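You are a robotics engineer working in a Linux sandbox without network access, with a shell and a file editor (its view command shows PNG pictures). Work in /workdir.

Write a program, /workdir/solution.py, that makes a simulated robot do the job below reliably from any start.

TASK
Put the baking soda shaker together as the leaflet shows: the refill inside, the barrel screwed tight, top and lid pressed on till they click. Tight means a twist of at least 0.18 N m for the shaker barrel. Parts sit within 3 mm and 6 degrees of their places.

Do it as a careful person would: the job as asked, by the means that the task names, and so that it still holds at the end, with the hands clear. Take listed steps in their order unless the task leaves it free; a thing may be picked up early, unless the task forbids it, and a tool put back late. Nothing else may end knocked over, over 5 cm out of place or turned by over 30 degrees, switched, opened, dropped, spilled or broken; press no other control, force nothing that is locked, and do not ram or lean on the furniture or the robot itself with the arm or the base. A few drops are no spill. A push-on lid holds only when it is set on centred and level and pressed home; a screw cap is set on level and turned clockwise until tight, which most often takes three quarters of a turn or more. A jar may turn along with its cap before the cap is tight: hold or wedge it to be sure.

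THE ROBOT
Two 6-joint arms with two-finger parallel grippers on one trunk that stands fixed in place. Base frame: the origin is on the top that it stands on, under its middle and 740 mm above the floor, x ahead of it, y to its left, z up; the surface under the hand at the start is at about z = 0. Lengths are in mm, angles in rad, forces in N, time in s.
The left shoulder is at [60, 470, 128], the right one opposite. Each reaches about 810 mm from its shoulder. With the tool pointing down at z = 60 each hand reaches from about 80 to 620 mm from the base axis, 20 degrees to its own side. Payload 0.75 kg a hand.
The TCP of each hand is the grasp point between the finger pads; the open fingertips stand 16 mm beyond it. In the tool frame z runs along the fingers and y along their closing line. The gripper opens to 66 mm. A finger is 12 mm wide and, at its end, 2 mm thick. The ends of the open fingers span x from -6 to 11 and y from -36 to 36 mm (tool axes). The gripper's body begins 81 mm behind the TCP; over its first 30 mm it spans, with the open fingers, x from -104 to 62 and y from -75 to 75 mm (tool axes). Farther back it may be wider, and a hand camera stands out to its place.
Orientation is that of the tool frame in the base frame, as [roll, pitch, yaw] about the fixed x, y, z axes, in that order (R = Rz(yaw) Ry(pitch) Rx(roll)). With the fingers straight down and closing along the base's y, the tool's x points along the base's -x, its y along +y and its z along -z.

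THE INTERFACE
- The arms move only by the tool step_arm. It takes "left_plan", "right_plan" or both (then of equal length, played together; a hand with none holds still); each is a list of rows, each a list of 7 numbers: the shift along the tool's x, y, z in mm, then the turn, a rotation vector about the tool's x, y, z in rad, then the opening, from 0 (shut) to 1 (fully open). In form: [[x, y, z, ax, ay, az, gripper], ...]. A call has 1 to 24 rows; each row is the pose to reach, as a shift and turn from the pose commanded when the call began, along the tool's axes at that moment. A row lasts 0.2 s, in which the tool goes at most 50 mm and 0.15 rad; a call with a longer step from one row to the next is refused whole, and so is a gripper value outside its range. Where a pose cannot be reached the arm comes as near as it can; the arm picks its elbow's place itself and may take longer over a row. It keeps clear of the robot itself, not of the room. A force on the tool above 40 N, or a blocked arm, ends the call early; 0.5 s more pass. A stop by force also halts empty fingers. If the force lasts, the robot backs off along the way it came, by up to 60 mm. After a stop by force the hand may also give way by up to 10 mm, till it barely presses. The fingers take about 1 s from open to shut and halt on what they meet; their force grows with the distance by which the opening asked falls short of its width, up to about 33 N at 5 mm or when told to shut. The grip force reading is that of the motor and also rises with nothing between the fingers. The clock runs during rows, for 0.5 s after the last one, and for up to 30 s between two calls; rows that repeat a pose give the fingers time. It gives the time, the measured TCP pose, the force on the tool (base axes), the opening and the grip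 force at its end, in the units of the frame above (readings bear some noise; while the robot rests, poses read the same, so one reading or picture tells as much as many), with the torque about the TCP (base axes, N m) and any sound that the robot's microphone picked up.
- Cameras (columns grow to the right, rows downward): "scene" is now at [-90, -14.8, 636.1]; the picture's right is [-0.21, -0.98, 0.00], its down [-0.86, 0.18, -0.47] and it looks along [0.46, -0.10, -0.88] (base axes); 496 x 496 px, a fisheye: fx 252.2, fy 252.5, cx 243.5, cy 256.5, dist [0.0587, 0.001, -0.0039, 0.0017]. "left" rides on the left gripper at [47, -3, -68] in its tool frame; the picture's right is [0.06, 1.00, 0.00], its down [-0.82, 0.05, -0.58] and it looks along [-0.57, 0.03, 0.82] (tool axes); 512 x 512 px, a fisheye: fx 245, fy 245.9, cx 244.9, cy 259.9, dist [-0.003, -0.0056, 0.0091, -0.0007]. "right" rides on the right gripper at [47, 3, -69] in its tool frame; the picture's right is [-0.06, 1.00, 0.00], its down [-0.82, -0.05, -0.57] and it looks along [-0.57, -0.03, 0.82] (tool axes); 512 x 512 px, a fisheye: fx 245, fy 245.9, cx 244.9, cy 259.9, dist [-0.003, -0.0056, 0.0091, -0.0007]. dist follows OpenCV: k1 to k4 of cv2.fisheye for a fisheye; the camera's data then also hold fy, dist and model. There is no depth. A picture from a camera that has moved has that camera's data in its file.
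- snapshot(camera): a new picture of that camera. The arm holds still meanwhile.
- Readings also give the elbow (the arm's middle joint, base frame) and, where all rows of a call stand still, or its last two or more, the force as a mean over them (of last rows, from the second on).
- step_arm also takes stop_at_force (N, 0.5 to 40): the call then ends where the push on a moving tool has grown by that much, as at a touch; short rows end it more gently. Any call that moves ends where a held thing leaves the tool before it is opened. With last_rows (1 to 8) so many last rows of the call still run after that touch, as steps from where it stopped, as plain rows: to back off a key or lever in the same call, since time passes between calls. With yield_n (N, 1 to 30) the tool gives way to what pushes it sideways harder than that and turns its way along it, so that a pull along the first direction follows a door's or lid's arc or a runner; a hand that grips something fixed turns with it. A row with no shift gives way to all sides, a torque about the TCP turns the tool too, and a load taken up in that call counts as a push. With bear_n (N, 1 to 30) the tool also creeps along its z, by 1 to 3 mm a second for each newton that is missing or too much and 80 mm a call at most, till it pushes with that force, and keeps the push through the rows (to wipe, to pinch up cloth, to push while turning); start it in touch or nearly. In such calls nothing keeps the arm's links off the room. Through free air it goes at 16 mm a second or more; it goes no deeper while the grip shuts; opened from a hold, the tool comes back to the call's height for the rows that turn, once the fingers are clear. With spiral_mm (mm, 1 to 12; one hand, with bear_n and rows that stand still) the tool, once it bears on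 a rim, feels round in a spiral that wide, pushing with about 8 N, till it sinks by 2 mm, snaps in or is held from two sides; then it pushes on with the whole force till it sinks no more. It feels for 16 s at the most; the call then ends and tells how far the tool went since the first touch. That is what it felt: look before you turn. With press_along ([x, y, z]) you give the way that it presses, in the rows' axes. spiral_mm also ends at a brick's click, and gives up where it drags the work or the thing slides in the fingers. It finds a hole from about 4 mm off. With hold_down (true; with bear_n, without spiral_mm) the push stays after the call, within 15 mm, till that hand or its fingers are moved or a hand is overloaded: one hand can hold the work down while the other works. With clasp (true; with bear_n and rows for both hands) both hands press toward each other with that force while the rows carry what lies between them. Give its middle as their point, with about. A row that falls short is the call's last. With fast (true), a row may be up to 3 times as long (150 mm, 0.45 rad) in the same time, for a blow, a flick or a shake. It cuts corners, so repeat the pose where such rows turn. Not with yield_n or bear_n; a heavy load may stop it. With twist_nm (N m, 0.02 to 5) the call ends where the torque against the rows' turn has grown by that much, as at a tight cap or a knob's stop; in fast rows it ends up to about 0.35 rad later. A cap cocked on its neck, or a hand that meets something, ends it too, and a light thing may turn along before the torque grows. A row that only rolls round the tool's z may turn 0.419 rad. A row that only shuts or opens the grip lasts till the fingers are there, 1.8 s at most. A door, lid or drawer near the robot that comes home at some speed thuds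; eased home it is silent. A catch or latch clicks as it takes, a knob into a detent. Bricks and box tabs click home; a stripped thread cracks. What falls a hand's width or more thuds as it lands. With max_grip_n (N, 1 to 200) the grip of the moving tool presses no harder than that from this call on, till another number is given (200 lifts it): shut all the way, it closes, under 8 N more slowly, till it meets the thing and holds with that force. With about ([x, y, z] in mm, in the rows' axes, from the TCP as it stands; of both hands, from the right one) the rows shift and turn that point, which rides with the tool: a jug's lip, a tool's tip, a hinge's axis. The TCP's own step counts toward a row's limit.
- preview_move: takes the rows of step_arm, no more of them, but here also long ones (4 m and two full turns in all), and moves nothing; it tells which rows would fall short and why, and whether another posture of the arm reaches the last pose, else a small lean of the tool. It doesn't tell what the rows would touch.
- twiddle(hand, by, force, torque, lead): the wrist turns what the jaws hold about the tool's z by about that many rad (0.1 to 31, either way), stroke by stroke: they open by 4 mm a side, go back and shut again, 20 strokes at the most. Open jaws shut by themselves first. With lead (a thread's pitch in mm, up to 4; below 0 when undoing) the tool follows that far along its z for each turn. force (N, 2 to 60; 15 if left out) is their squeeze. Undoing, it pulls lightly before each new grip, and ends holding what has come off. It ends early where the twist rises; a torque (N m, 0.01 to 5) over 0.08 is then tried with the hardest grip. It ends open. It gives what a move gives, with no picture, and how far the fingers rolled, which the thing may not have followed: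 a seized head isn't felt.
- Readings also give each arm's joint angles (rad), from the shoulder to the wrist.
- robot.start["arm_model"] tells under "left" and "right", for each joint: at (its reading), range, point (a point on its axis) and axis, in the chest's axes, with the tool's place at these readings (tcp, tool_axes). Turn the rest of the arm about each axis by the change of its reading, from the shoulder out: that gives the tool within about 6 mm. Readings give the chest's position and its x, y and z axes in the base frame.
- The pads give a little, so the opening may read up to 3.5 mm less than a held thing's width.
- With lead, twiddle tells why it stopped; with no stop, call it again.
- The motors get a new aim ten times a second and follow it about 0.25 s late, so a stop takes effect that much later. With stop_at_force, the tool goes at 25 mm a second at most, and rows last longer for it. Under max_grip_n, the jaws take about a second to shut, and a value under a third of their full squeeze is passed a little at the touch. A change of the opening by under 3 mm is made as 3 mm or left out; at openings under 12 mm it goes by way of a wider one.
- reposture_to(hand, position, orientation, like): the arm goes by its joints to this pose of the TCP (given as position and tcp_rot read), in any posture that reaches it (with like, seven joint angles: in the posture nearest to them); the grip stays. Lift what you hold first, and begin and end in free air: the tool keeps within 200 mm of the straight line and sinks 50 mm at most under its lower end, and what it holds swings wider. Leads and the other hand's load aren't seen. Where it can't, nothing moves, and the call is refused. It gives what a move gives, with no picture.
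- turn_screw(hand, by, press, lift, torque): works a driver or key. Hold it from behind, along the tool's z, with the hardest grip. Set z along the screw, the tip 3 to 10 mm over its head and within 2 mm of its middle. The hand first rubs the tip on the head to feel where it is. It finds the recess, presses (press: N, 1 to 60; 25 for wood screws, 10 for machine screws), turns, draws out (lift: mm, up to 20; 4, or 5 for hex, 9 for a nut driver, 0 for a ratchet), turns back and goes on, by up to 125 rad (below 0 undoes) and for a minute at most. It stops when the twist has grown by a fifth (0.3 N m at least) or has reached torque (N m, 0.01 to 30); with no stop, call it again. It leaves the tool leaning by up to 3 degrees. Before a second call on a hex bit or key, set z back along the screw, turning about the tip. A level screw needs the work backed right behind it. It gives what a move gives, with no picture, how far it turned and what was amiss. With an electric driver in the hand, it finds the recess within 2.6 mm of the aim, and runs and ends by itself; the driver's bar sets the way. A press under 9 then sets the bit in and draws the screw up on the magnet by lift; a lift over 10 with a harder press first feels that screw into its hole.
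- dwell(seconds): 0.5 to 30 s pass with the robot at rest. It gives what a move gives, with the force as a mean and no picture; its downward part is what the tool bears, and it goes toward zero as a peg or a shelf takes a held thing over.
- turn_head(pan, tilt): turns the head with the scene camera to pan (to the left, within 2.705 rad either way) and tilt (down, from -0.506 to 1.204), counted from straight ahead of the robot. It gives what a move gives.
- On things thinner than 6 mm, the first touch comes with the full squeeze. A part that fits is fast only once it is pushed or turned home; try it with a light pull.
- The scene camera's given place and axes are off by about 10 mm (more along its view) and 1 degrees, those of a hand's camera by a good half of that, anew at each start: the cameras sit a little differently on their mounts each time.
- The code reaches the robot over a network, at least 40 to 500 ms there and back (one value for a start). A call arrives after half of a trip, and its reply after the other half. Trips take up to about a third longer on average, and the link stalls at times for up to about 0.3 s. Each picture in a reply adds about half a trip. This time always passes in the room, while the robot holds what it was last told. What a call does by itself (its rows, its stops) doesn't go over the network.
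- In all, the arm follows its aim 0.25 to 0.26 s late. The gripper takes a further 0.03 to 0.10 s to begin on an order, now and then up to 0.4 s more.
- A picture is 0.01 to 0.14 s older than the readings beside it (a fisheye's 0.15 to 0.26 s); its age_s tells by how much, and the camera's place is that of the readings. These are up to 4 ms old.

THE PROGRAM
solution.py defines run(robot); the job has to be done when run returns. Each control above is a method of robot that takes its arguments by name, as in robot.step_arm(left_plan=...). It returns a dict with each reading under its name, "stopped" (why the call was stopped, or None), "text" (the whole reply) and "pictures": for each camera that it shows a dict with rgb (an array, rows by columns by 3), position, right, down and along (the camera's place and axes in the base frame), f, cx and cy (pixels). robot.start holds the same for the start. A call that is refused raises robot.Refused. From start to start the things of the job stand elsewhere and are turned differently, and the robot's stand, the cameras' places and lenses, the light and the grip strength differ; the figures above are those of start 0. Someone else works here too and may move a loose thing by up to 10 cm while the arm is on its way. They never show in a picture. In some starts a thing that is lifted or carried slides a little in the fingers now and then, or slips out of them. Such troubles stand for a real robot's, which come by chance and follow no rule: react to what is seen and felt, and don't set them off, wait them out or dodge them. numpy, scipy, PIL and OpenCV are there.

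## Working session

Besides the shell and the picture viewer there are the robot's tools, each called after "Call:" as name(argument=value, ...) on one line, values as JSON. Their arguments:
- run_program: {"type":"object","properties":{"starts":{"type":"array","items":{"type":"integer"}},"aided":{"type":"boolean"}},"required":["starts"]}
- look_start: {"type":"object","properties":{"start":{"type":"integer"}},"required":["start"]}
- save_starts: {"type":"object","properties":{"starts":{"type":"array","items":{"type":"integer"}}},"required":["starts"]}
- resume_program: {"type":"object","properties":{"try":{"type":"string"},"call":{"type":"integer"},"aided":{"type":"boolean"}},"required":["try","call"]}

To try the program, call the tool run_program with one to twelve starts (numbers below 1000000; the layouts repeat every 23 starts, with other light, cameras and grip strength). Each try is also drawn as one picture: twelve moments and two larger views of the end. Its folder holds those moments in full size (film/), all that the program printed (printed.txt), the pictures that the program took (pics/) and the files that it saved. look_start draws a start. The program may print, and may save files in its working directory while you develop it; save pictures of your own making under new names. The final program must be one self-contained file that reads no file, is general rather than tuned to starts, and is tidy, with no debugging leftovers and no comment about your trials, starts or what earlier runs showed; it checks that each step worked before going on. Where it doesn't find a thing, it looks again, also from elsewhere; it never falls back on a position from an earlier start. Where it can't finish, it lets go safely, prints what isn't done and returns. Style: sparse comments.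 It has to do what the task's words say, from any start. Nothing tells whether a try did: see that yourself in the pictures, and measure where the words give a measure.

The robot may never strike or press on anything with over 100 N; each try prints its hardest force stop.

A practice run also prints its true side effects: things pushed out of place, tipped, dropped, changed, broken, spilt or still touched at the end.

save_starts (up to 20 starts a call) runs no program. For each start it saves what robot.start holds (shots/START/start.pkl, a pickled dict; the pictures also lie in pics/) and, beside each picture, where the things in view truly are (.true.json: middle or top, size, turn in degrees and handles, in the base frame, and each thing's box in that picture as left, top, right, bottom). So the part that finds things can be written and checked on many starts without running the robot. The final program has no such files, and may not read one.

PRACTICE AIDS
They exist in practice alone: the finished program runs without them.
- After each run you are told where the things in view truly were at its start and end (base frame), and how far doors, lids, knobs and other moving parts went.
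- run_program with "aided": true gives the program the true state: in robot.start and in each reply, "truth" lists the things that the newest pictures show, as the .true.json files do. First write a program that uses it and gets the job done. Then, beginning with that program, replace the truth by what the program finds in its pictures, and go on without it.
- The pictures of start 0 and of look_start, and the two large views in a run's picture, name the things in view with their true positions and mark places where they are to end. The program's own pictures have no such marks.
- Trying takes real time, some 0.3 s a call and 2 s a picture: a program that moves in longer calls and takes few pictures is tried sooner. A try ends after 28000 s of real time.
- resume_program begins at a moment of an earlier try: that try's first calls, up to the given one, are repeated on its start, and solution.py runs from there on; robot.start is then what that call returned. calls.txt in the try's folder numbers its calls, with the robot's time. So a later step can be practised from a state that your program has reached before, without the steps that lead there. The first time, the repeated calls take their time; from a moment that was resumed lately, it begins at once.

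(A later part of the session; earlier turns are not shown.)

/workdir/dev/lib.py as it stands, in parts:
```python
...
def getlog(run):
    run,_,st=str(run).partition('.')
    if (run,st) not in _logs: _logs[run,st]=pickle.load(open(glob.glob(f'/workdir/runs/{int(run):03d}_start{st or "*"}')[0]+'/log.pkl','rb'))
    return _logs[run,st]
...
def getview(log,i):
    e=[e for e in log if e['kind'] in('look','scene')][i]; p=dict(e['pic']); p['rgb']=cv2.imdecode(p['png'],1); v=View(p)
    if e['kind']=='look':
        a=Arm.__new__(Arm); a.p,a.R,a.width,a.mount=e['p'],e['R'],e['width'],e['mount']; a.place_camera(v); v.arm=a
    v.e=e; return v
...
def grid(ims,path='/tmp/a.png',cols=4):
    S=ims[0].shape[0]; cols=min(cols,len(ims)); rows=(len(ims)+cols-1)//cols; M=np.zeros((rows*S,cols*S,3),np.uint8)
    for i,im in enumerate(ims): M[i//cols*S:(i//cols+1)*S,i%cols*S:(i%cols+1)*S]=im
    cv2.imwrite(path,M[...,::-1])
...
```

```bash
cd /workdir && cat runs/033_start19/say.txt | cut -c1-260 | head -170
```

```text
[155 0s v-1] CHECK seal
[155 0s v-1] CHECK holding seal
[155 0s v-1] travel left [266.9  16.5 128.5] room 34.63 z 150.0 46
[160 234s v0]   held seal 0.65 foot [ 1.9  0.2 21.1] axis [ 1.2 -0. ] w 46.5
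[160 234s v0]   stack [0.62, 0.68] moved [-0.3  1.9  0.7] cup [221.3  -9.    8.3] [-0.1  0.1] side [0.  0.5]
[163 237s v1]   held seal 0.69 foot [ 1.9  0.2 21.2] axis [ 1.2 -0. ] w 46.5
[163 237s v1]   stack [0.67, 0.59] moved [ 0.2 -0.3 -0.7] cup [220.6  -9.2   9.7] [ 0.6 -0. ] side [0.  0.8]
[163 237s v1]   gate refill goal 4 gap 1.74 off [-5.1  0.6 -0.1] F [ 3.8 -9.7  2.8] R(3,4,84.0 t2)
[165 238s v2]   held seal 0.61 foot [ 2.1  0.3 21. ] axis [ 1.3 -0. ] w 46.5
[165 238s v2]   stack [0.57, 0.64] moved [-0.3  0.3  1.3] cup [220.8  -9.    7.7] [0.4 0.2] side [0.  0.9]
[165 238s v2]   gate refill goal 3 gap 3.97 off [ 1.  -0.2  0. ] F [-0.7  1.2 -1.3] R(0,1,84.0 t1)
[167 241s v3]   held seal 0.64 foot [ 2.   0.3 21.1] axis [ 1.3 -0. ] w 46.5
[167 241s v3]   stack [0.6, 0.64] moved [ 0.2 -0.4 -0.2] cup [221.   -9.4   9.2] [0.4 0.2] side [0.  0.4]
[167 241s v3]   gate refill goal -4.5 gap -4.9 off [-0.2  0.9 -0. ] F [ 2.1 -6.   2.5] R(0,2,75.0 t1)
[169 242s v4]   held seal 0.65 foot [ 1.8  0.2 22. ] axis [ 1.3 -0. ] w 46.5
[169 242s v4]   stack [0.57, 0.54] moved [ 0.5 -0.3  1.1] cup [221.2  -9.6   7.9] [-0.2 -0.2] side [0.  0.7]
[169 242s v4]   gate cup goal 4 gap 3.71 off [-0.8  0.9 -0. ] F [ 0.2 -1.1  4. ] R(0,1,61.0 t1)
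[171 245s v5]   held seal 0.65 foot [ 1.8  0.2 22.4] axis [ 1.3 -0. ] w 46.5
[171 245s v5]   stack [0.55, 0.49] moved [-0.5 -0.2  0.3] cup [221.9 -10.    8.7] [-0.3  0.2] side [0.  0.9]
[171 245s v5]   gate cup goal -4.5 gap -4.24 off [0.2 0.3 0. ] F [0.3 0.6 8.1] R(0,0,54.0 t3)
[172 247s v5]   sink 52.79 F [ 0.   0.9 22.3] R(0,0,53.0 t5)
[176 250s v6]   stack [0.58, 0.53] moved [ 0.2  0.1 -0.1] cup [221.1  -9.9   9.1] [0.3 0.1] side [0.  0.4]
[176 250s v6]   ring 56.75 [ 0.5  0.1 -0. ] R(0,-1,54.0 t4)
[179 254s v6]   press 5.0 level 52.88 tilt [ 0. -0.] F [-2.1  6.9  1.3]  R(1,-1,52.0 t2) T(222,-10,38 t0 y8)
[181 256s v6]   press 10.0 level 52.43 tilt [0.1 0.2] F [-0.8  2.2  7.5]  R(1,-1,52.0 t1) T(222,-10,38 t0 y8)
[183 258s v6]   press 15.0 level 52.33 tilt [0.1 0.2] F [ 0.4 -1.5 12.9]  R(1,-1,52.0 t1) T(222,-10,38 t0 y8)
[185 260s v6]   press 20.0 level 43.77 tilt [-0.1  0.6] F [ 1.1 -5.5  8.7]  R(0,0,48.0 t11) T(222,-10,38 t0 y8)
[187 263s v6]   press 20.0 level 42.34 tilt [-0.   0.2] F [ 0.3 -5.  17.9]  R(0,0,48.0 t13) T(222,-11,38 t0 y8)
[189 265s v6]   press 25.0 level 42.05 tilt [-0.   0.1] F [ 1.4 -5.7 22.3]  R(0,0,48.0 t13) T(222,-11,38 t0 y8)
[191 267s v6]   press 30.0 level 41.96 tilt [0.1 0. ] F [-1.4  4.9 24.6]  R(0,0,48.0 t13) T(222,-11,38 t0 y8)
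[194 272s v6] travel left [197.5  61.4 116.5] room 38.43 z 150.0 27
[199 282s v7]   stack [0.49, 0.62, 0.5] moved [-1.4 -0.   0.5] cup [221.6 -11.    8.5] [ 0.2 -0.1] side [0.  0.9 0.4]
[199 282s v7] INSPECT seal 0.54 level 42.53 ang 7.58 off 1.39 R(0,0,48.0 t13) T(222,-11,38 t0 y9)
[199 282s v7] CHECK barrel
[199 282s v7] grip plan barrel left room 63.88 lean 0.0 q [ 0.6 -0.4  2.6 -0.1  1.  -0. ]
[199 282s v7] travel left [218. 374. 118.] room 34.86 z 116.71 12
[202 287s v8]   find barrel 0.78 moved [5.6 0.9 1.5] ang 0.09 tool [ -3.3   2.5 108.8] T(218,374,38 t0 y-32)
[204 290s v9]   find barrel 0.68 moved [0.2 0.  0.1] ang 0.32 tool [-0.5  0.1 84.1] T(218,374,38 t0 y-32)
[206 291s v10]   find barrel 0.7 moved [ 0.3 -0.   0.3] ang 0.11 tool [-0.3  0.2 80.3] T(218,374,38 t0 y-32)
[208 294s v11]   find barrel 0.66 moved [-0.1 -0.2 -0.5] ang 0.34 tool [-1.6 -1.1 53.5] T(218,374,38 t0 y-32)
[210 295s v12]   find barrel 0.63 moved [-0.4  0.2  0. ] ang 0.14 tool [ 1.7 -0.3 54. ] T(218,374,38 t0 y-32)
[210 295s v12]   miss [ 1.3 -0.2  0. ]
[212 299s v12] gripped barrel 51.5 33.0
[214 301s v13]   held barrel 0.65 foot [ 2.5  0.  54.2] axis [-0.3 -0.2] w 51.5
[214 301s v13] CHECK holding barrel
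[214 301s v13] travel left [266.2  16.5 163.3] room 21.03 z 170.0 19
[218 309s v14]   held barrel 0.65 foot [ 2.4  0.  54.2] axis [-0.1  0.2] w 51.5
[218 309s v14]   stack [0.7, 0.63, 0.47] moved [-0.   1.5 -0.7] cup [221.1  -9.9   9.7] [-0.1  0.1] side [0.  2.1 0.4]
[221 312s v15]   held barrel 0.6 foot [ 2.4  0.1 54.3] axis [-0.2  0.2] w 51.5
[221 312s v15]   stack [0.58, 0.82, 0.48] moved [0.2 0.1 0.7] cup [220.5  -9.7   8.3] [ 0.3 -0.1] side [0.  0.7 0.9]
[221 312s v15]   gate refill goal 4 gap 4.68 off [-1.1  0.6  0. ] F [ 1.1 -4.4  2.3] R(-1,1,91.0 t1)
[223 315s v16]   held barrel 0.61 foot [ 2.4  0.  54.3] axis [-0.2  0.3] w 51.5
[223 315s v16]   stack [0.56, 0.86, 0.5] moved [-0.1 -0.2  0.2] cup [220.6  -9.8   8.8] [ 0.4 -0.1] side [0.  0.9 0.6]
[223 315s v16]   gate refill goal -4.5 gap -7.41 off [-0.4  1.1  0. ] F [ 2.  -8.4  2.8] R(-2,1,79.0 t1)
[225 316s v17]   held barrel 0.59 foot [ 2.7  0.1 54.3] axis [-0.6  0.2] w 51.5
[225 316s v17]   stack [0.59, 0.6, 0.51] moved [-0.2  0.   0.2] cup [220.7  -9.9   8.8] [0.5 0.1] side [0.  1.  0.6]
[225 316s v17]   gate refill goal 4 gap 2.41 off [-0.1  1.2  0. ] F [ 3.4 -7.5  3.8] R(-1,1,76.0 t1)
[227 319s v18]   held barrel 0.62 foot [ 2.7  0.  54.4] axis [-0.8  0.3] w 51.5
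[227 319s v18]   stack [0.56, 0.58, 0.39] moved [ 0.2 -0.1  0.5] cup [220.8 -10.    8.5] [ 0.2 -0. ] side [0.  1.6 0.5]
[227 319s v18]   gate refill goal -4.5 gap -4.71 off [-0.5 -0.4  0. ] F [ 2.3 -5.9  3. ] R(-1,1,69.0 t1)
[229 320s v19]   held barrel 0.63 foot [ 2.7  0.1 54.5] axis [-0.8  0.3] w 51.5
[229 320s v19]   stack [0.56, 0.62, 0.36] moved [-0.2  0.2  0.2] cup [220.5  -9.7   8.8] [ 0.6 -0.1] side [0.  1.1 1.5]
[229 320s v19]   gate cup goal 4 gap 4.08 off [ 0.5 -0.9  0. ] F [ 0.8 -2.6  7.7] R(0,0,62.0 t1)
[231 323s v20]   held barrel 0.63 foot [ 2.7  0.1 54.5] axis [-0.9  0.3] w 51.5
[231 323s v20]   stack [0.59, 0.63, 0.48] moved [0.  0.1 0.2] cup [220.8 -10.    8.8] [0.2 0.3] side [0.  0.9 1.9]
[231 323s v20]   gate cup goal -4.5 gap -2.79 off [0. 0. 0.] F [-1.2  1.8  7.9] R(1,0,54.0 t0)
[232 325s v20]   sink 53.56 F [ 2.2 -8.8 12.5] R(0,0,54.0 t0)
[233 326s v20]   sink 53.48 F [ 2.1 -6.1 13.9] R(0,0,54.0 t0)
[236 329s v20]   screw 0.78 level 52.96 tilt [0.5 0.2] F [ 1.7 -6.9 15. ] T [0.02, 0.07, 0.09] R(0,0,54.0 t0) T(221,-10,92 t0 y-24) T(221,-10,38 t0 y8)
[238 332s v20]   screw -0.2 level 52.27 tilt [0.3 0.3] F [-1.5  1.4 11.1] T [-0.24, 0.06, 0.09] R(0,0,53.0 t0) T(221,-10,91 t0 y-80) T(221,-10,38 t0 y8)
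[240 334s v20]   screw -1.18 level 51.86 tilt [0.2 0.5] F [-1.9  2.2 11. ] T [-0.52, -0.22, 0.07] R(0,0,53.0 t0) T(222,-10,91 t0 y-137) T(222,-10,38 t0 y7)
[242 337s v20]   screw -2.15 level 51.4 tilt [0.2 0.9] F [-2.2  2.5 11.5] T [-0.57, -0.04, 0.09] R(0,-1,52.0 t1) T(223,-11,90 t1 y167) T(223,-10,38 t1 y5)
[244 339s v20]   screw -2.72 level 50.96 tilt [0.1 1.1] F [ 0.9 -2.1 14. ] T [-0.06, 0.14, 0.11] R(0,0,52.0 t0) T(224,-10,90 t0 y135) T(224,-10,38 t0 y2)
[249 351s v21]   find barrel 0.54 moved [0.4 0.8 1.4] ang 0.94 tool [ 1.7 -0.5 51.9] T(224,-10,90 t0 y136)
[253 355s v22]   find barrel 0.53 moved [ 0.3 -0.1 -0.2] ang 0.39 tool [-0.7  0.7 53.5] T(224,-10,90 t0 y136)
[258 360s v23]   stack [0.26, 0.43, 0.38] moved [-0.  -2.5  0.9] cup [223.6  -9.6   8.1] [-0.1  0. ] side [0.  0.8 0.4]
[259 360s v24]   held barrel 0.58 foot [ 1.2  0.6 54.6] axis [-0.4 -0.6] w 51.5
[262 365s v24]   screw 1.83 level 52.66 tilt [0.6 0.1] F [ 0.4 -1.5 12.5] T [-0.2, 0.02, 0.14] R(0,0,51.0 t0) T(224,-10,89 t0 y80) T(224,-10,38 t0 y2)
[264 368s v24]   screw 0.84 level 51.96 tilt [0.4 0.1] F [-0.1 -1.8 10.5] T [-0.46, 0.01, 0.09] R(0,0,51.0 t0) T(224,-10,89 t0 y24) T(224,-10,38 t0 y2)
[266 370s v24]   screw -0.13 level 51.0 tilt [ 0.3 -0.1] F [ 1.  -4.3 12.5] T [-0.27, 0.13, 0.1] R(0,0,51.0 t0) T(224,-10,89 t0 y-33) T(224,-10,38 t0 y1)
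[268 372s v24]   screw -1.12 level 50.49 tilt [0.1 0.1] F [-2.3  4.3  8.2] T [-0.61, -0.16, 0.04] R(0,0,50.0 t0) T(224,-9,88 t0 y-89) T(224,-9,38 t0 y1)
[270 375s v24]   screw -2.1 level 49.94 tilt [0.2 0.4] F [ 1.1 -3.8 10.3] T [-0.47, 0.0, 0.09] R(0,0,50.0 t0) T(224,-9,88 t0 y-145) T(224,-9,38 t0 y1)
[272 377s v24]   screw -2.8 level 49.63 tilt [0.2 0.6] F [-1.3  6.8  6.7] T [-0.67, 0.03, 0.05] R(0,0,49.0 t0) T(224,-9,87 t0 y175) T(224,-9,38 t0 y0)
[277 390s v25]   find barrel 0.55 moved [-0.2  0.1  0.6] ang 0.47 tool [ 3.5  0.3 51.2] T(224,-9,87 t0 y175)
[279 391s v26]   find barrel 0.5 moved [ 0.1 -0.  -0. ] ang 0.12 tool [-0.1  0.5 54.2] T(224,-9,87 t0 y175)
[283 396s v27]   stack [0.3, 0.48, 0.4] moved [-0.6 -0.4  0.8] cup [223.5  -8.6   8.2] [ 0.3 -0.3] side [0.  1.4 0. ]
[284 396s v28]   held barrel 0.59 foot [ 0.5  0.  51.9] axis [0.2 0.3] w 50.8
[287 401s v28]   screw 1.82 level 49.43 tilt [-0.4 -0.3] F [  2.3 -10.1  17.4] T [0.42, 0.34, 0.11] R(0,0,49.0 t0) T(224,-9,87 t0 y119) T(224,-9,38 t0 y0)
[289 403s v28]   screw 0.84 level 48.91 tilt [-0.4 -0.4] F [  3.4 -10.4  16.9] T [0.5, 0.24, 0.12] R(0,0,48.0 t0) T(224,-9,86 t0 y63) T(224,-9,38 t0 y0)
[291 406s v28]   screw -0.12 level 48.49 tilt [-0.6 -0.3] F [ 0.8 -4.2 14.5] T [0.03, -0.03, 0.3] R(0,0,48.0 t0) T(225,-7,86 t0 y8) T(225,-7,38 t0 y-12)
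[293 408s v28]   screw -1.09 level 47.84 tilt [-0.5 -0.1] F [-1.5  4.6  9.4] T [-0.31, -0.14, 0.28] R(0,0,48.0 t0) T(227,-6,86 t0 y-48) T(227,-6,38 t0 y-67)
[295 411s v28]   screw -2.07 level 46.83 tilt [-0.5  0.2] F [ 1.5 -2.4 11.8] T [0.01, 0.01, 0.3] R(0,0,48.0 t0) T(228,-7,86 t0 y-103) T(228,-7,38 t0 y-122)
[297 413s v28]   screw -2.77 level 46.25 tilt [-0.8  0.3] F [ 1.8 -8.2 15.2] T [0.19, 0.02, 0.42] R(0,0,48.0 t0) T(224,-7,86 t0 y-143) T(224,-7,38 t0 y-162)
[302 425s v29]   find barrel 0.51 moved [-0.3  0.3  2.6] ang 0.7 tool [ 1.1 -0.2 50.5] T(224,-6,86 t0 y-144)
[306 429s v30]   find barrel 0.53 moved [-0.1  0.2 -0.3] ang 0.14 tool [ 0.4 -0.9 53.8] T(224,-6,86 t0 y-144)
[311 434s v31]   stack [0.33, 0.4, 0.46] moved [-2.2  0.4 -0.4] cup [223.3  -6.2   9.4] [-0.  -0.5] side [0.  1.  0.2]
[312 434s v32]   held barrel 0.55 foot [-0.3 -0.4 55.4] axis [0.2 0.5] w 50.8
[314 441s v32]   < step_arm ['stopped in row 7 (left hand): the torque grew by the amount asked; the commanded pose is now the measured one']
[315 441s v32]   screw 1.87 level 46.82 tilt [-0.6 -0.3] F [-2.   6.6 -0.1] T [-0.41, -0.08, -0.03] R(0,0,48.0 t0) T(223,-6,86 t0 y164) T(223,-6,38 t0 y145)
[318 445s v32] travel left [199.   63.7 136.4] room 38.03 z 170.0 28
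[323 455s v33]   stack [0.6, 0.74, 0.63, 0.76] moved [ 0.8 -0.2 -0.3] cup [222.7  -6.4   9.3] [0.1 0.3] side [0.  0.6 0.7 0.2]
[323 455s v33] INSPECT barrel 0.76 level 47.98 ang 0.29 off 0.11 R(0,0,48.0 t0) T(223,-6,38 t0 y146)
[323 455s v33] CHECK band
[323 455s v33] grip plan band left room 91.5 lean 0.0 q [ 0.8  0.5  1.5 -0.1  1.2 -0.1]
[323 455s v33] travel left [376.3 122.5  88. ] room 31.89 z 142.76 8
[326 460s v34]   find band 0.72 moved [ 2.  -2.1 -1.9] ang 0.3 tool [-2.9  1.  84. ] T(375,124,23 t0 y-6)
[328 462s v35]   find band 0.76 moved [-0.2 -0.2  0.4] ang 0.13 tool [-0.2  1.  55.1] T(375,124,23 t0 y-6)
[331 464s v36]   find band 0.71 moved [ 0.3 -0.1 -0.1] ang 0.11 tool [ 1.6  0.7 49.4] T(375,124,23 t0 y-6)
[333 466s v37]   find band 0.73 moved [-0.3 -0.   0.3] ang 0.18 tool [ 0.1  0.7 38.6] T(375,124,23 t0 y-6)
[335 468s v38]   find band 0.74 moved [ 0.   0.4 -0.4] ang 0.17 tool [ 2.6  0.4 39.2] T(375,124,23 t0 y-6)
[335 468s v38]   miss [ 0.6  0.3 -0.3]
[337 475s v38] gripped band 45.9 0.0
[339 477s v39]   held band 0.66 foot [ 3.2  0.2 39.6] axis [-0.4 -0. ] w 45.9
[339 477s v39] CHECK holding band
[339 477s v39] travel left [267.9  22.2 169.3] room 35.2 z 190.0 22
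[343 486s v40]   held band 0.66 foot [ 3.3  0.2 39.6] axis [-0.4 -0.1] w 45.9
[343 486s v40]   stack [0.0, 0.65, 0.0, 0.77] moved [-0.3  0.7  0.7] cup [222.8  -5.2   8.2] [-0.  -0.1] side [0.  0.8 0.1 0. ]
[346 490s v41]   held band 0.68 foot [ 3.2  0.2 39.7] axis [-0.4 -0.1] w 45.9
[346 490s v41]   stack [0.58, 0.63, 0.26, 0.56] moved [-0.3 -0.3  0.5] cup [222.7  -5.4   8.5] [0.4 0.1] side [0.  0.6 0.6 0.2]
[346 490s v41]   gate barrel goal 4 gap 5.04 off [-1.4  0.2  0. ] F [  3.4 -10.8   3.2] R(1,1,111.0 t0)
[348 492s v42]   held band 0.64 foot [ 3.2  0.2 39.8] axis [-0.3 -0.1] w 45.9
[348 492s v42]   stack [0.53, 0.54, 0.0, 0.55] moved [ 0.2  0.  -0.4] cup [222.7  -5.7   9.4] [0.2 0.2] side [0.  1.7 0.2 0.2]
[348 492s v42]   gate barrel goal -4.5 gap -4.35 off [-0.4  0.2  0. ] F [ 2.6 -9.7  4.3] R(0,0,103.0 t0)
[349 495s v42]   sink 82.69 F [ 2.6 -9.9 10.5] R(0,0,84.0 t1)
[350 497s v42]   sink 83.11 F [-0.4  1.5 33.4] R(-1,0,85.0 t2)
[354 501s v43]   stack [0.66, 0.65, 0.4, 0.74] moved [-0.  -0.8 -0.1] cup [223.1  -6.1   9.1] [ 0.2 -0. ] side [0.  1.2 0.6 0.1]
[354 501s v43]   ring 89.06 [ 0.9 -1.   0. ] R(0,0,61.0 t0)
[356 503s v44]   stack [0.66, 0.65, 0.42, 0.7] moved [ 0.1 -0.1  0.1] cup [223.   -6.1   8.9] [ 0.3 -0.1] side [0.  1.2 0.9 0.2]
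[356 503s v44]   ring 88.54 [-1.1 -0.9  0. ] R(0,0,61.0 t0)
[358 505s v45]   stack [0.67, 0.67, 0.39, 0.72] moved [ 0.  -0.  -0.1] cup [223.   -6.3   9.1] [0.3 0. ] side [0.  1.2 0.8 0.1]
[358 505s v45]   ring 88.22 [ 0.4 -0.9 -0. ] R(0,0,61.0 t0)
[360 506s v46]   stack [0.62, 0.66, 0.5, 0.73] moved [0.3 0.  0.1] cup [222.7  -6.3   8.9] [ 0.3 -0.2] side [0.  1.  0.5 0.2]
[360 506s v46]   ring 87.08 [-0.2 -0.2  0. ] R(0,0,61.0 t0)
[363 510s v46]   press 5.0 level 81.85 tilt [0.  0.2] F [ 0.7 -4.   1. ]  R(0,0,61.0 t0) T(224,-7,38 t0 y146)
[365 512s v46]   press 5.0 level 79.55 tilt [0.  0.2] F [ 2.1 -6.6  2.9]  R(0,0,61.0 t0) T(224,-7,38 t0 y146)
[367 514s v46]   press 5.0 level 76.45 tilt [0.  0.2] F [ 2.  -6.8  2.9]  R(0,0,61.0 t0) T(224,-7,38 t0 y146)
[369 516s v46]   press 5.0 level 74.15 tilt [0.  0.2] F [ 3.3 -7.1  3.1]  R(0,0,61.0 t0) T(224,-7,38 t0 y146)
[371 519s v46]   press 5.0 level 72.35 tilt [0.  0.2] F [ 2.1 -6.7  2.8]  R(0,0,61.0 t0) T(224,-7,38 t0 y146)
[373 521s v46]   press 5.0 level 69.45 tilt [0.1 0.2] F [ 2.3 -6.4  2.5]  R(-1,0,61.0 t0) T(224,-7,38 t0 y146)
[375 523s v46]   press 5.0 level 68.04 tilt [0.2 0.2] F [ 2.7 -6.3  3.2]  R(0,0,61.0 t0) T(224,-7,38 t0 y146)
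[377 525s v46]   press 10.0 level 64.1 tilt [0.1 0.4] F [-1.   5.   1.4]  R(0,0,61.0 t0) T(224,-7,38 t0 y146)
[379 527s v46]   press 10.0 level 61.89 tilt [0.  0.5] F [ 0.2 -1.4  5.9]  R(0,0,61.0 t0) T(224,-7,38 t0 y146)
[381 529s v46]   press 10.0 level 61.82 tilt [0.1 0.3] F [ 1.9 -8.  11.4]  R(0,0,61.0 t0) T(224,-7,38 t0 y146)
[383 532s v46]   press 15.0 level 61.83 tilt [0.2 0.2] F [ 0.9 -0.1 11.1]  R(0,0,61.0 t0) T(224,-7,38 t0 y146)
[385 534s v46]   press 20.0 level 61.84 tilt [0.2 0.1] F [ 0.   0.1 16.6]  R(-1,0,61.0 t0) T(224,-7,38 t0 y146)
[387 536s v46]   press 25.0 level 61.84 tilt [0.2 0.1] F [ 2.9 -7.9 23.8]  R(-1,0,61.0 t0) T(224,-7,38 t0 y146)
[389 538s v46]   press 30.0 level 61.87 tilt [0.1 0.1] F [ 3.5 -9.7 31.8]  R(-1,0,61.0 t0) T(224,-7,38 t0 y146)
[392 542s v46] travel left [198.9  64.4 135.9] room 38.6 z 170.0 27
[397 552s v47]   stack [0.59, 0.82, 0.61, 0.81, 0.59] moved [-0.8  0.2  0.3] cup [223.4  -7.5   8.7] [0.  0.4] side [0.  0.6 0.8 0.2 0.4]
[397 552s v47] INSPECT band 0.67 level 60.23 ang 3.53 off 0.27 R(-1,0,61.0 t0) T(224,-7,38 t0 y146)
[397 552s v47] CHECK sieve
[397 552s v47] grip plan sieve right room 50.86 lean 0.0 q [ 1.1 -0.   2.3 -0.   0.8  0.1]
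[397 552s v47] travel left [300. 470. 230.] room 47.81 z 134.19 19
[400 560s v47] travel right [ 198.  -226.3   75.5] room 35.79 z 231.15 16
[403 565s v48]   find sieve 0.74 moved [ 2.5  0.4 -1.7] ang 0.97 tool [ 0.9 -2.4 67.8] T(197,-228,17 t0 y31)
[405 567s v49]   find sieve 0.73 moved [-0.2  0.3 -0.1] ang 0.93 tool [ 1.9 -1.  40. ] T(197,-228,17 t0 y31)
[407 569s v50]   find sieve 0.73 moved [ 0.3  0.3 -0.1] ang 0.27 tool [ 1.8 -0.1 36.9] T(197,-228,17 t0 y31)
[409 571s v51]   find sieve 0.74 moved [-0.  -0.1  0.6] ang 0.49 tool [ 2.   0.3 25.3] T(197,-228,17 t0 y31)
[409 571s v51]   miss [0.  0.3 0.5]
[411 575s v51] gripped sieve 51.8 10.1
[413 576s v52]   held sieve 0.71 foot [ 1.9 -0.1 24.8] axis [-0.1 -0.5] w 51.8
[413 576s v52] CHECK holding sieve
[413 576s v52] travel right [267.3 -34.5 153.6] room 30.32 z 170.0 24
[417 586s v53]   held sieve 0.65 foot [ 2.1 -0.1 24.6] axis [-0.5 -0.5] w 51.5
[417 586s v53]   stack [0.0, 0.67, 0.0, 0.73, 0.57] moved [ 0.7 -0.  -0.4] cup [222.9  -6.9   9.4] [-0.   0.1] side [0.  0.4 0.1 0.  0.6]
[420 589s v54]   held sieve 0.68 foot [ 1.9 -0.1 24.8] axis [-0.3 -0.5] w 51.5
[420 589s v54]   stack [0.42, 0.0, 0.46, 0.59, 0.59] moved [0.1 0.1 0. ] cup [223.3  -6.6   9. ] [-0.5 -0. ] side [0.  0.1 0.5 0.5 0.7]
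[420 589s v54]   gate barrel goal 4 gap 4.26 off [-1.4 -0.3  0. ] F [2.7 8.  3.3] R(0,-1,110.5 t1)
[422 592s v55]   held sieve 0.68 foot [ 2.  -0.1 24.7] axis [-0.4 -0.6] w 51.5
[422 592s v55]   stack [0.51, 0.0, 0.48, 0.68, 0.61] moved [ 0.1 -0.1 -0.3] cup [222.3  -7.    9.3] [0.3 0.3] side [0.  0.1 1.6 0.4 0.3]
```

```bash
cd /workdir && sed -n 170,260p runs/033_start19/say.txt | cut -c1-220 | grep -v "held\|stack" ; cat > /tmp/s1.py <<'E'
import sys; sys.path.insert(0,'/workdir/dev')
from lib import *
ims=[]
for s in range(23,29):
    log=getlog(f'34.{s}'); v=getview(log,0); ims.append(cv2.resize(v.rgb,(620,620),interpolation=cv2.INTER_CUBIC))
grid(ims,cols=3)
E
python3 /tmp/s1.py
```

```text
[422 592s v55]   gate barrel goal -4.5 gap -5.88 off [ 0.2 -0.8 -0. ] F [2.5 9.3 2.8] R(-1,0,100.5 t1)
[423 594s v55]   sink 98.42 F [ 3.4 10.   8.8] R(-1,0,99.5 t1)
[425 596s v55]   press 5.0 level 98.56 tilt [ 0.  -0.7] F [ -3.3 -11.1  -0.2]  R(-1,-1,99.5 t1) T(224,-7,38 t0 y146)
[427 598s v55]   press 10.0 level 98.57 tilt [ 0.  -0.7] F [-2.9 -9.7  4.5]  R(-1,-1,99.5 t1) T(224,-7,38 t0 y146)
[430 602s v55] travel right [198.1 -77.2 143.9] room 30.68 z 170.0 27
[435 612s v56] INSPECT sieve 0.73 level 98.38 ang 1.67 off 1.27 R(0,1,98.5 t0) T(224,-7,38 t0 y146)
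[435 612s v56] CHECK top
[435 612s v56] grip plan top right room 57.82 lean 0.0 q [ 0.9  0.3  1.9 -0.   1.   0.1]
[435 612s v56] travel right [ 299.3 -171.4   91.5] room 35.26 z 146.27 7
[438 616s v57]   find top 0.66 moved [ 2.3  1.7 -2.6] ang 1.32 tool [-1.7  0.3 83.4] T(298,-173,25 t0 y11)
[440 618s v58]   find top 0.67 moved [-0.6 -1.1  0.9] ang 2.55 tool [ 0.5  0.2 57.8] T(298,-173,25 t0 y11)
[442 620s v59]   find top 0.67 moved [-0.2  0.2  0.6] ang 1.81 tool [ 1.5 -0.2 51.5] T(298,-173,25 t0 y11)
[444 622s v60]   find top 0.65 moved [-0.4  0.2  0.1] ang 0.06 tool [ 3.   0.  24.2] T(298,-173,25 t0 y11)
[444 622s v60]   miss [ 0.7  0.5 -0.8]
[446 625s v60] gripped top 58.6 22.6
[448 627s v61] CHECK holding top
[448 627s v61] travel right [267.2 -35.3 161.2] room 22.94 z 170.0 23
[455 640s v63]   gate sieve goal 4.0 gap 5.13 off [2.6 2.8 0.1] F [-0.2  0.9  1.3] R(0,3,119.5 t1)
[457 642s v64]   gate sieve goal 3.0 gap -1.05 off [-0.6  1.6  0. ] F [ 4.9 15.9  1.7] R(2,0,113.5 t2)
[459 644s v65]   gate sieve goal 3.0 gap -1.01 off [-0.8  1.2  0. ] F [ 4.9 15.6  0.8] R(2,0,113.5 t2)
[461 646s v66]   gate sieve goal -4.5 gap -6.67 off [-0.6  0.7  0. ] F [ 5.  14.   1.4] R(1,-1,107.5 t2)
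[462 648s v66]   sink 94.6 F [ 2.5 10.6  9.1] R(0,0,95.5 t1)
[463 650s v66]   sink 94.4 F [ 2.5  7.9 10.8] R(0,0,95.5 t1)
[465 651s v66]   press 5.0 level 94.89 tilt [1.5 1.9] F [-2.  -5.6  0. ]  R(0,-1,95.5 t1) T(224,-7,38 t0 y145)
[467 653s v66]   press 10.0 level 94.6 tilt [1.5 1.8] F [0.5 4.6 7.2]  R(0,-1,95.5 t1) T(224,-7,38 t0 y145)
[469 656s v66]   press 15.0 level 94.39 tilt [1.5 1.7] F [ 0.6 -1.4 10.2]  R(0,-1,95.5 t1) T(224,-7,38 t0 y145)
[471 658s v66]   press 20.0 level 93.87 tilt [1.6 1.7] F [ 0.5  3.3 16.9]  R(0,-1,95.5 t1) T(224,-7,38 t0 y145)
[472 660s v66]   < step_arm ['heard: snap']
[473 660s v66]   press 25.0 level 89.2 tilt [1.5 1.4] F [ 0.2  1.7 17.3] heard: snap R(0,0,94.5 t0) T(224,-8,38 t0 y146)
[475 662s v66]   press 25.0 level 85.29 tilt [1.5 1.3] F [ 3.1  8.6 19.8] heard: snap R(0,0,94.5 t0) T(224,-8,38 t0 y146)
[477 664s v66]   press 25.0 level 82.9 tilt [1.5 1.3] F [ 1.2  4.8 24.6] heard: snap R(0,0,94.5 t0) T(224,-8,38 t0 y146)
[479 666s v66]   press 25.0 level 82.87 tilt [1.6 1.5] F [ 3.3  8.8 27.1] heard: snap R(-1,0,94.5 t0) T(224,-8,38 t0 y146)
[481 668s v66]   press 30.0 level 82.9 tilt [1.5 1.6] F [ 1.4  4.8 29.6] heard: snap R(-1,0,94.5 t0) T(224,-8,38 t0 y146)
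[484 673s v66] travel right [199.  -78.2 154.4] room 20.15 z 170.0 27
[489 682s v67] INSPECT top 0.67 level 92.78 ang 2.17 off 0.43 R(0,0,94.5 t0) T(224,-8,38 t0 y146)
[489 682s v67] CHECK lid
[489 682s v67] grip plan lid left room 10.23 lean 0.0 q [ 1.4  0.3  1.8 -0.   1.   1.7]
[489 682s v67] travel right [ 300. -470.  230.] room 46.54 z 151.6 19
[492 691s v67] travel left [110.9  76.7  62.9] room 10.23 z 226.02 17
[495 696s v68]   find lid 0.83 moved [ 0.2  1.8 -2.5] ang 4.59 tool [-0.9  1.2 60.9] T(109,76,6 t0 y-167)
[498 699s v69]   find lid 0.83 moved [0.5 0.  0.6] ang 2.7 tool [ 2.1 -0.5 35.8] T(109,76,6 t0 y-167)
[501 701s v70]   find lid 0.8 moved [ 0.  0. -0.] ang 0.56 tool [ 1.9 -0.1 33.5] T(109,76,6 t0 y-167)
[503 703s v71]   find lid 0.79 moved [ 0.2 -0.3  0.1] ang 0.47 tool [ 1.7 -3.  18.9] T(109,76,6 t0 y-167)
[505 705s v72]   find lid 0.8 moved [-0.4  0.3 -0.1] ang 0.16 tool [ 1.1  0.9 20.7] T(109,76,6 t0 y-167)
[505 705s v72]   miss [-0.9  0.9  1.2]
[507 708s v72] gripped lid 48.0 22.2
[509 710s v73] CHECK holding lid
[509 710s v73] travel left [266.4  19.9 167.5] room 7.86 z 150.0 5
[516 718s v75]   gate top goal 4 gap 4.6 off [ 0.6 -0.2  0. ] F [ 1.  -3.5  0.3] R(0,-1,129.1 t1)
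[518 721s v76]   gate top goal -4.5 gap -5.28 off [-0.2  0.5 -0. ] F [ 2.9 -9.4  5.2] R(0,1,119.1 t1)
[519 723s v76]   sink 118.19 F [  2.6 -10.5  11.4] R(0,1,119.1 t1)
[521 725s v76]   press 5.0 level 118.53 tilt [ 0.9 -0.2] F [-4.3 10.4 -2. ]  R(-1,1,119.1 t0) T(224,-8,38 t0 y146)
[523 727s v76]   press 10.0 level 118.15 tilt [ 0.9 -0.4] F [  2.9 -10.3  14.4]  R(0,1,119.1 t0) T(224,-8,38 t0 y146)
[525 729s v76]   press 15.0 level 118.25 tilt [ 0.9 -0.4] F [-1.   4.6  8.8]  R(0,1,119.1 t0) T(224,-8,38 t0 y146)
[527 731s v76]   press 20.0 level 118.15 tilt [ 0.9 -0.4] F [-1.9  3.5 14.9]  R(0,1,119.1 t0) T(224,-8,38 t0 y146)
[528 733s v76]   < step_arm ['heard: snap']
[529 733s v76]   press 25.0 level 116.85 tilt [ 0.9 -0.4] F [ 0.6 -2.7 21.7] heard: snap R(-1,1,118.1 t0) T(224,-8,38 t0 y146)
[531 735s v76]   press 30.0 level 116.14 tilt [ 0.9 -0.4] F [ 0.2 -0.5 25.6] heard: snap R(-1,1,118.1 t0) T(224,-8,38 t0 y146)
[534 740s v76] travel left [199.4  64.4 156.9] room 37.9 z 190.0 27
[539 749s v77] INSPECT lid 0.67 level 117.19 ang 1.3 off 0.04 R(0,1,118.1 t0) T(224,-8,38 t0 y146)
[539 749s v77] travel left [300. 470. 230.] room 48.16 z 153.76 19
```

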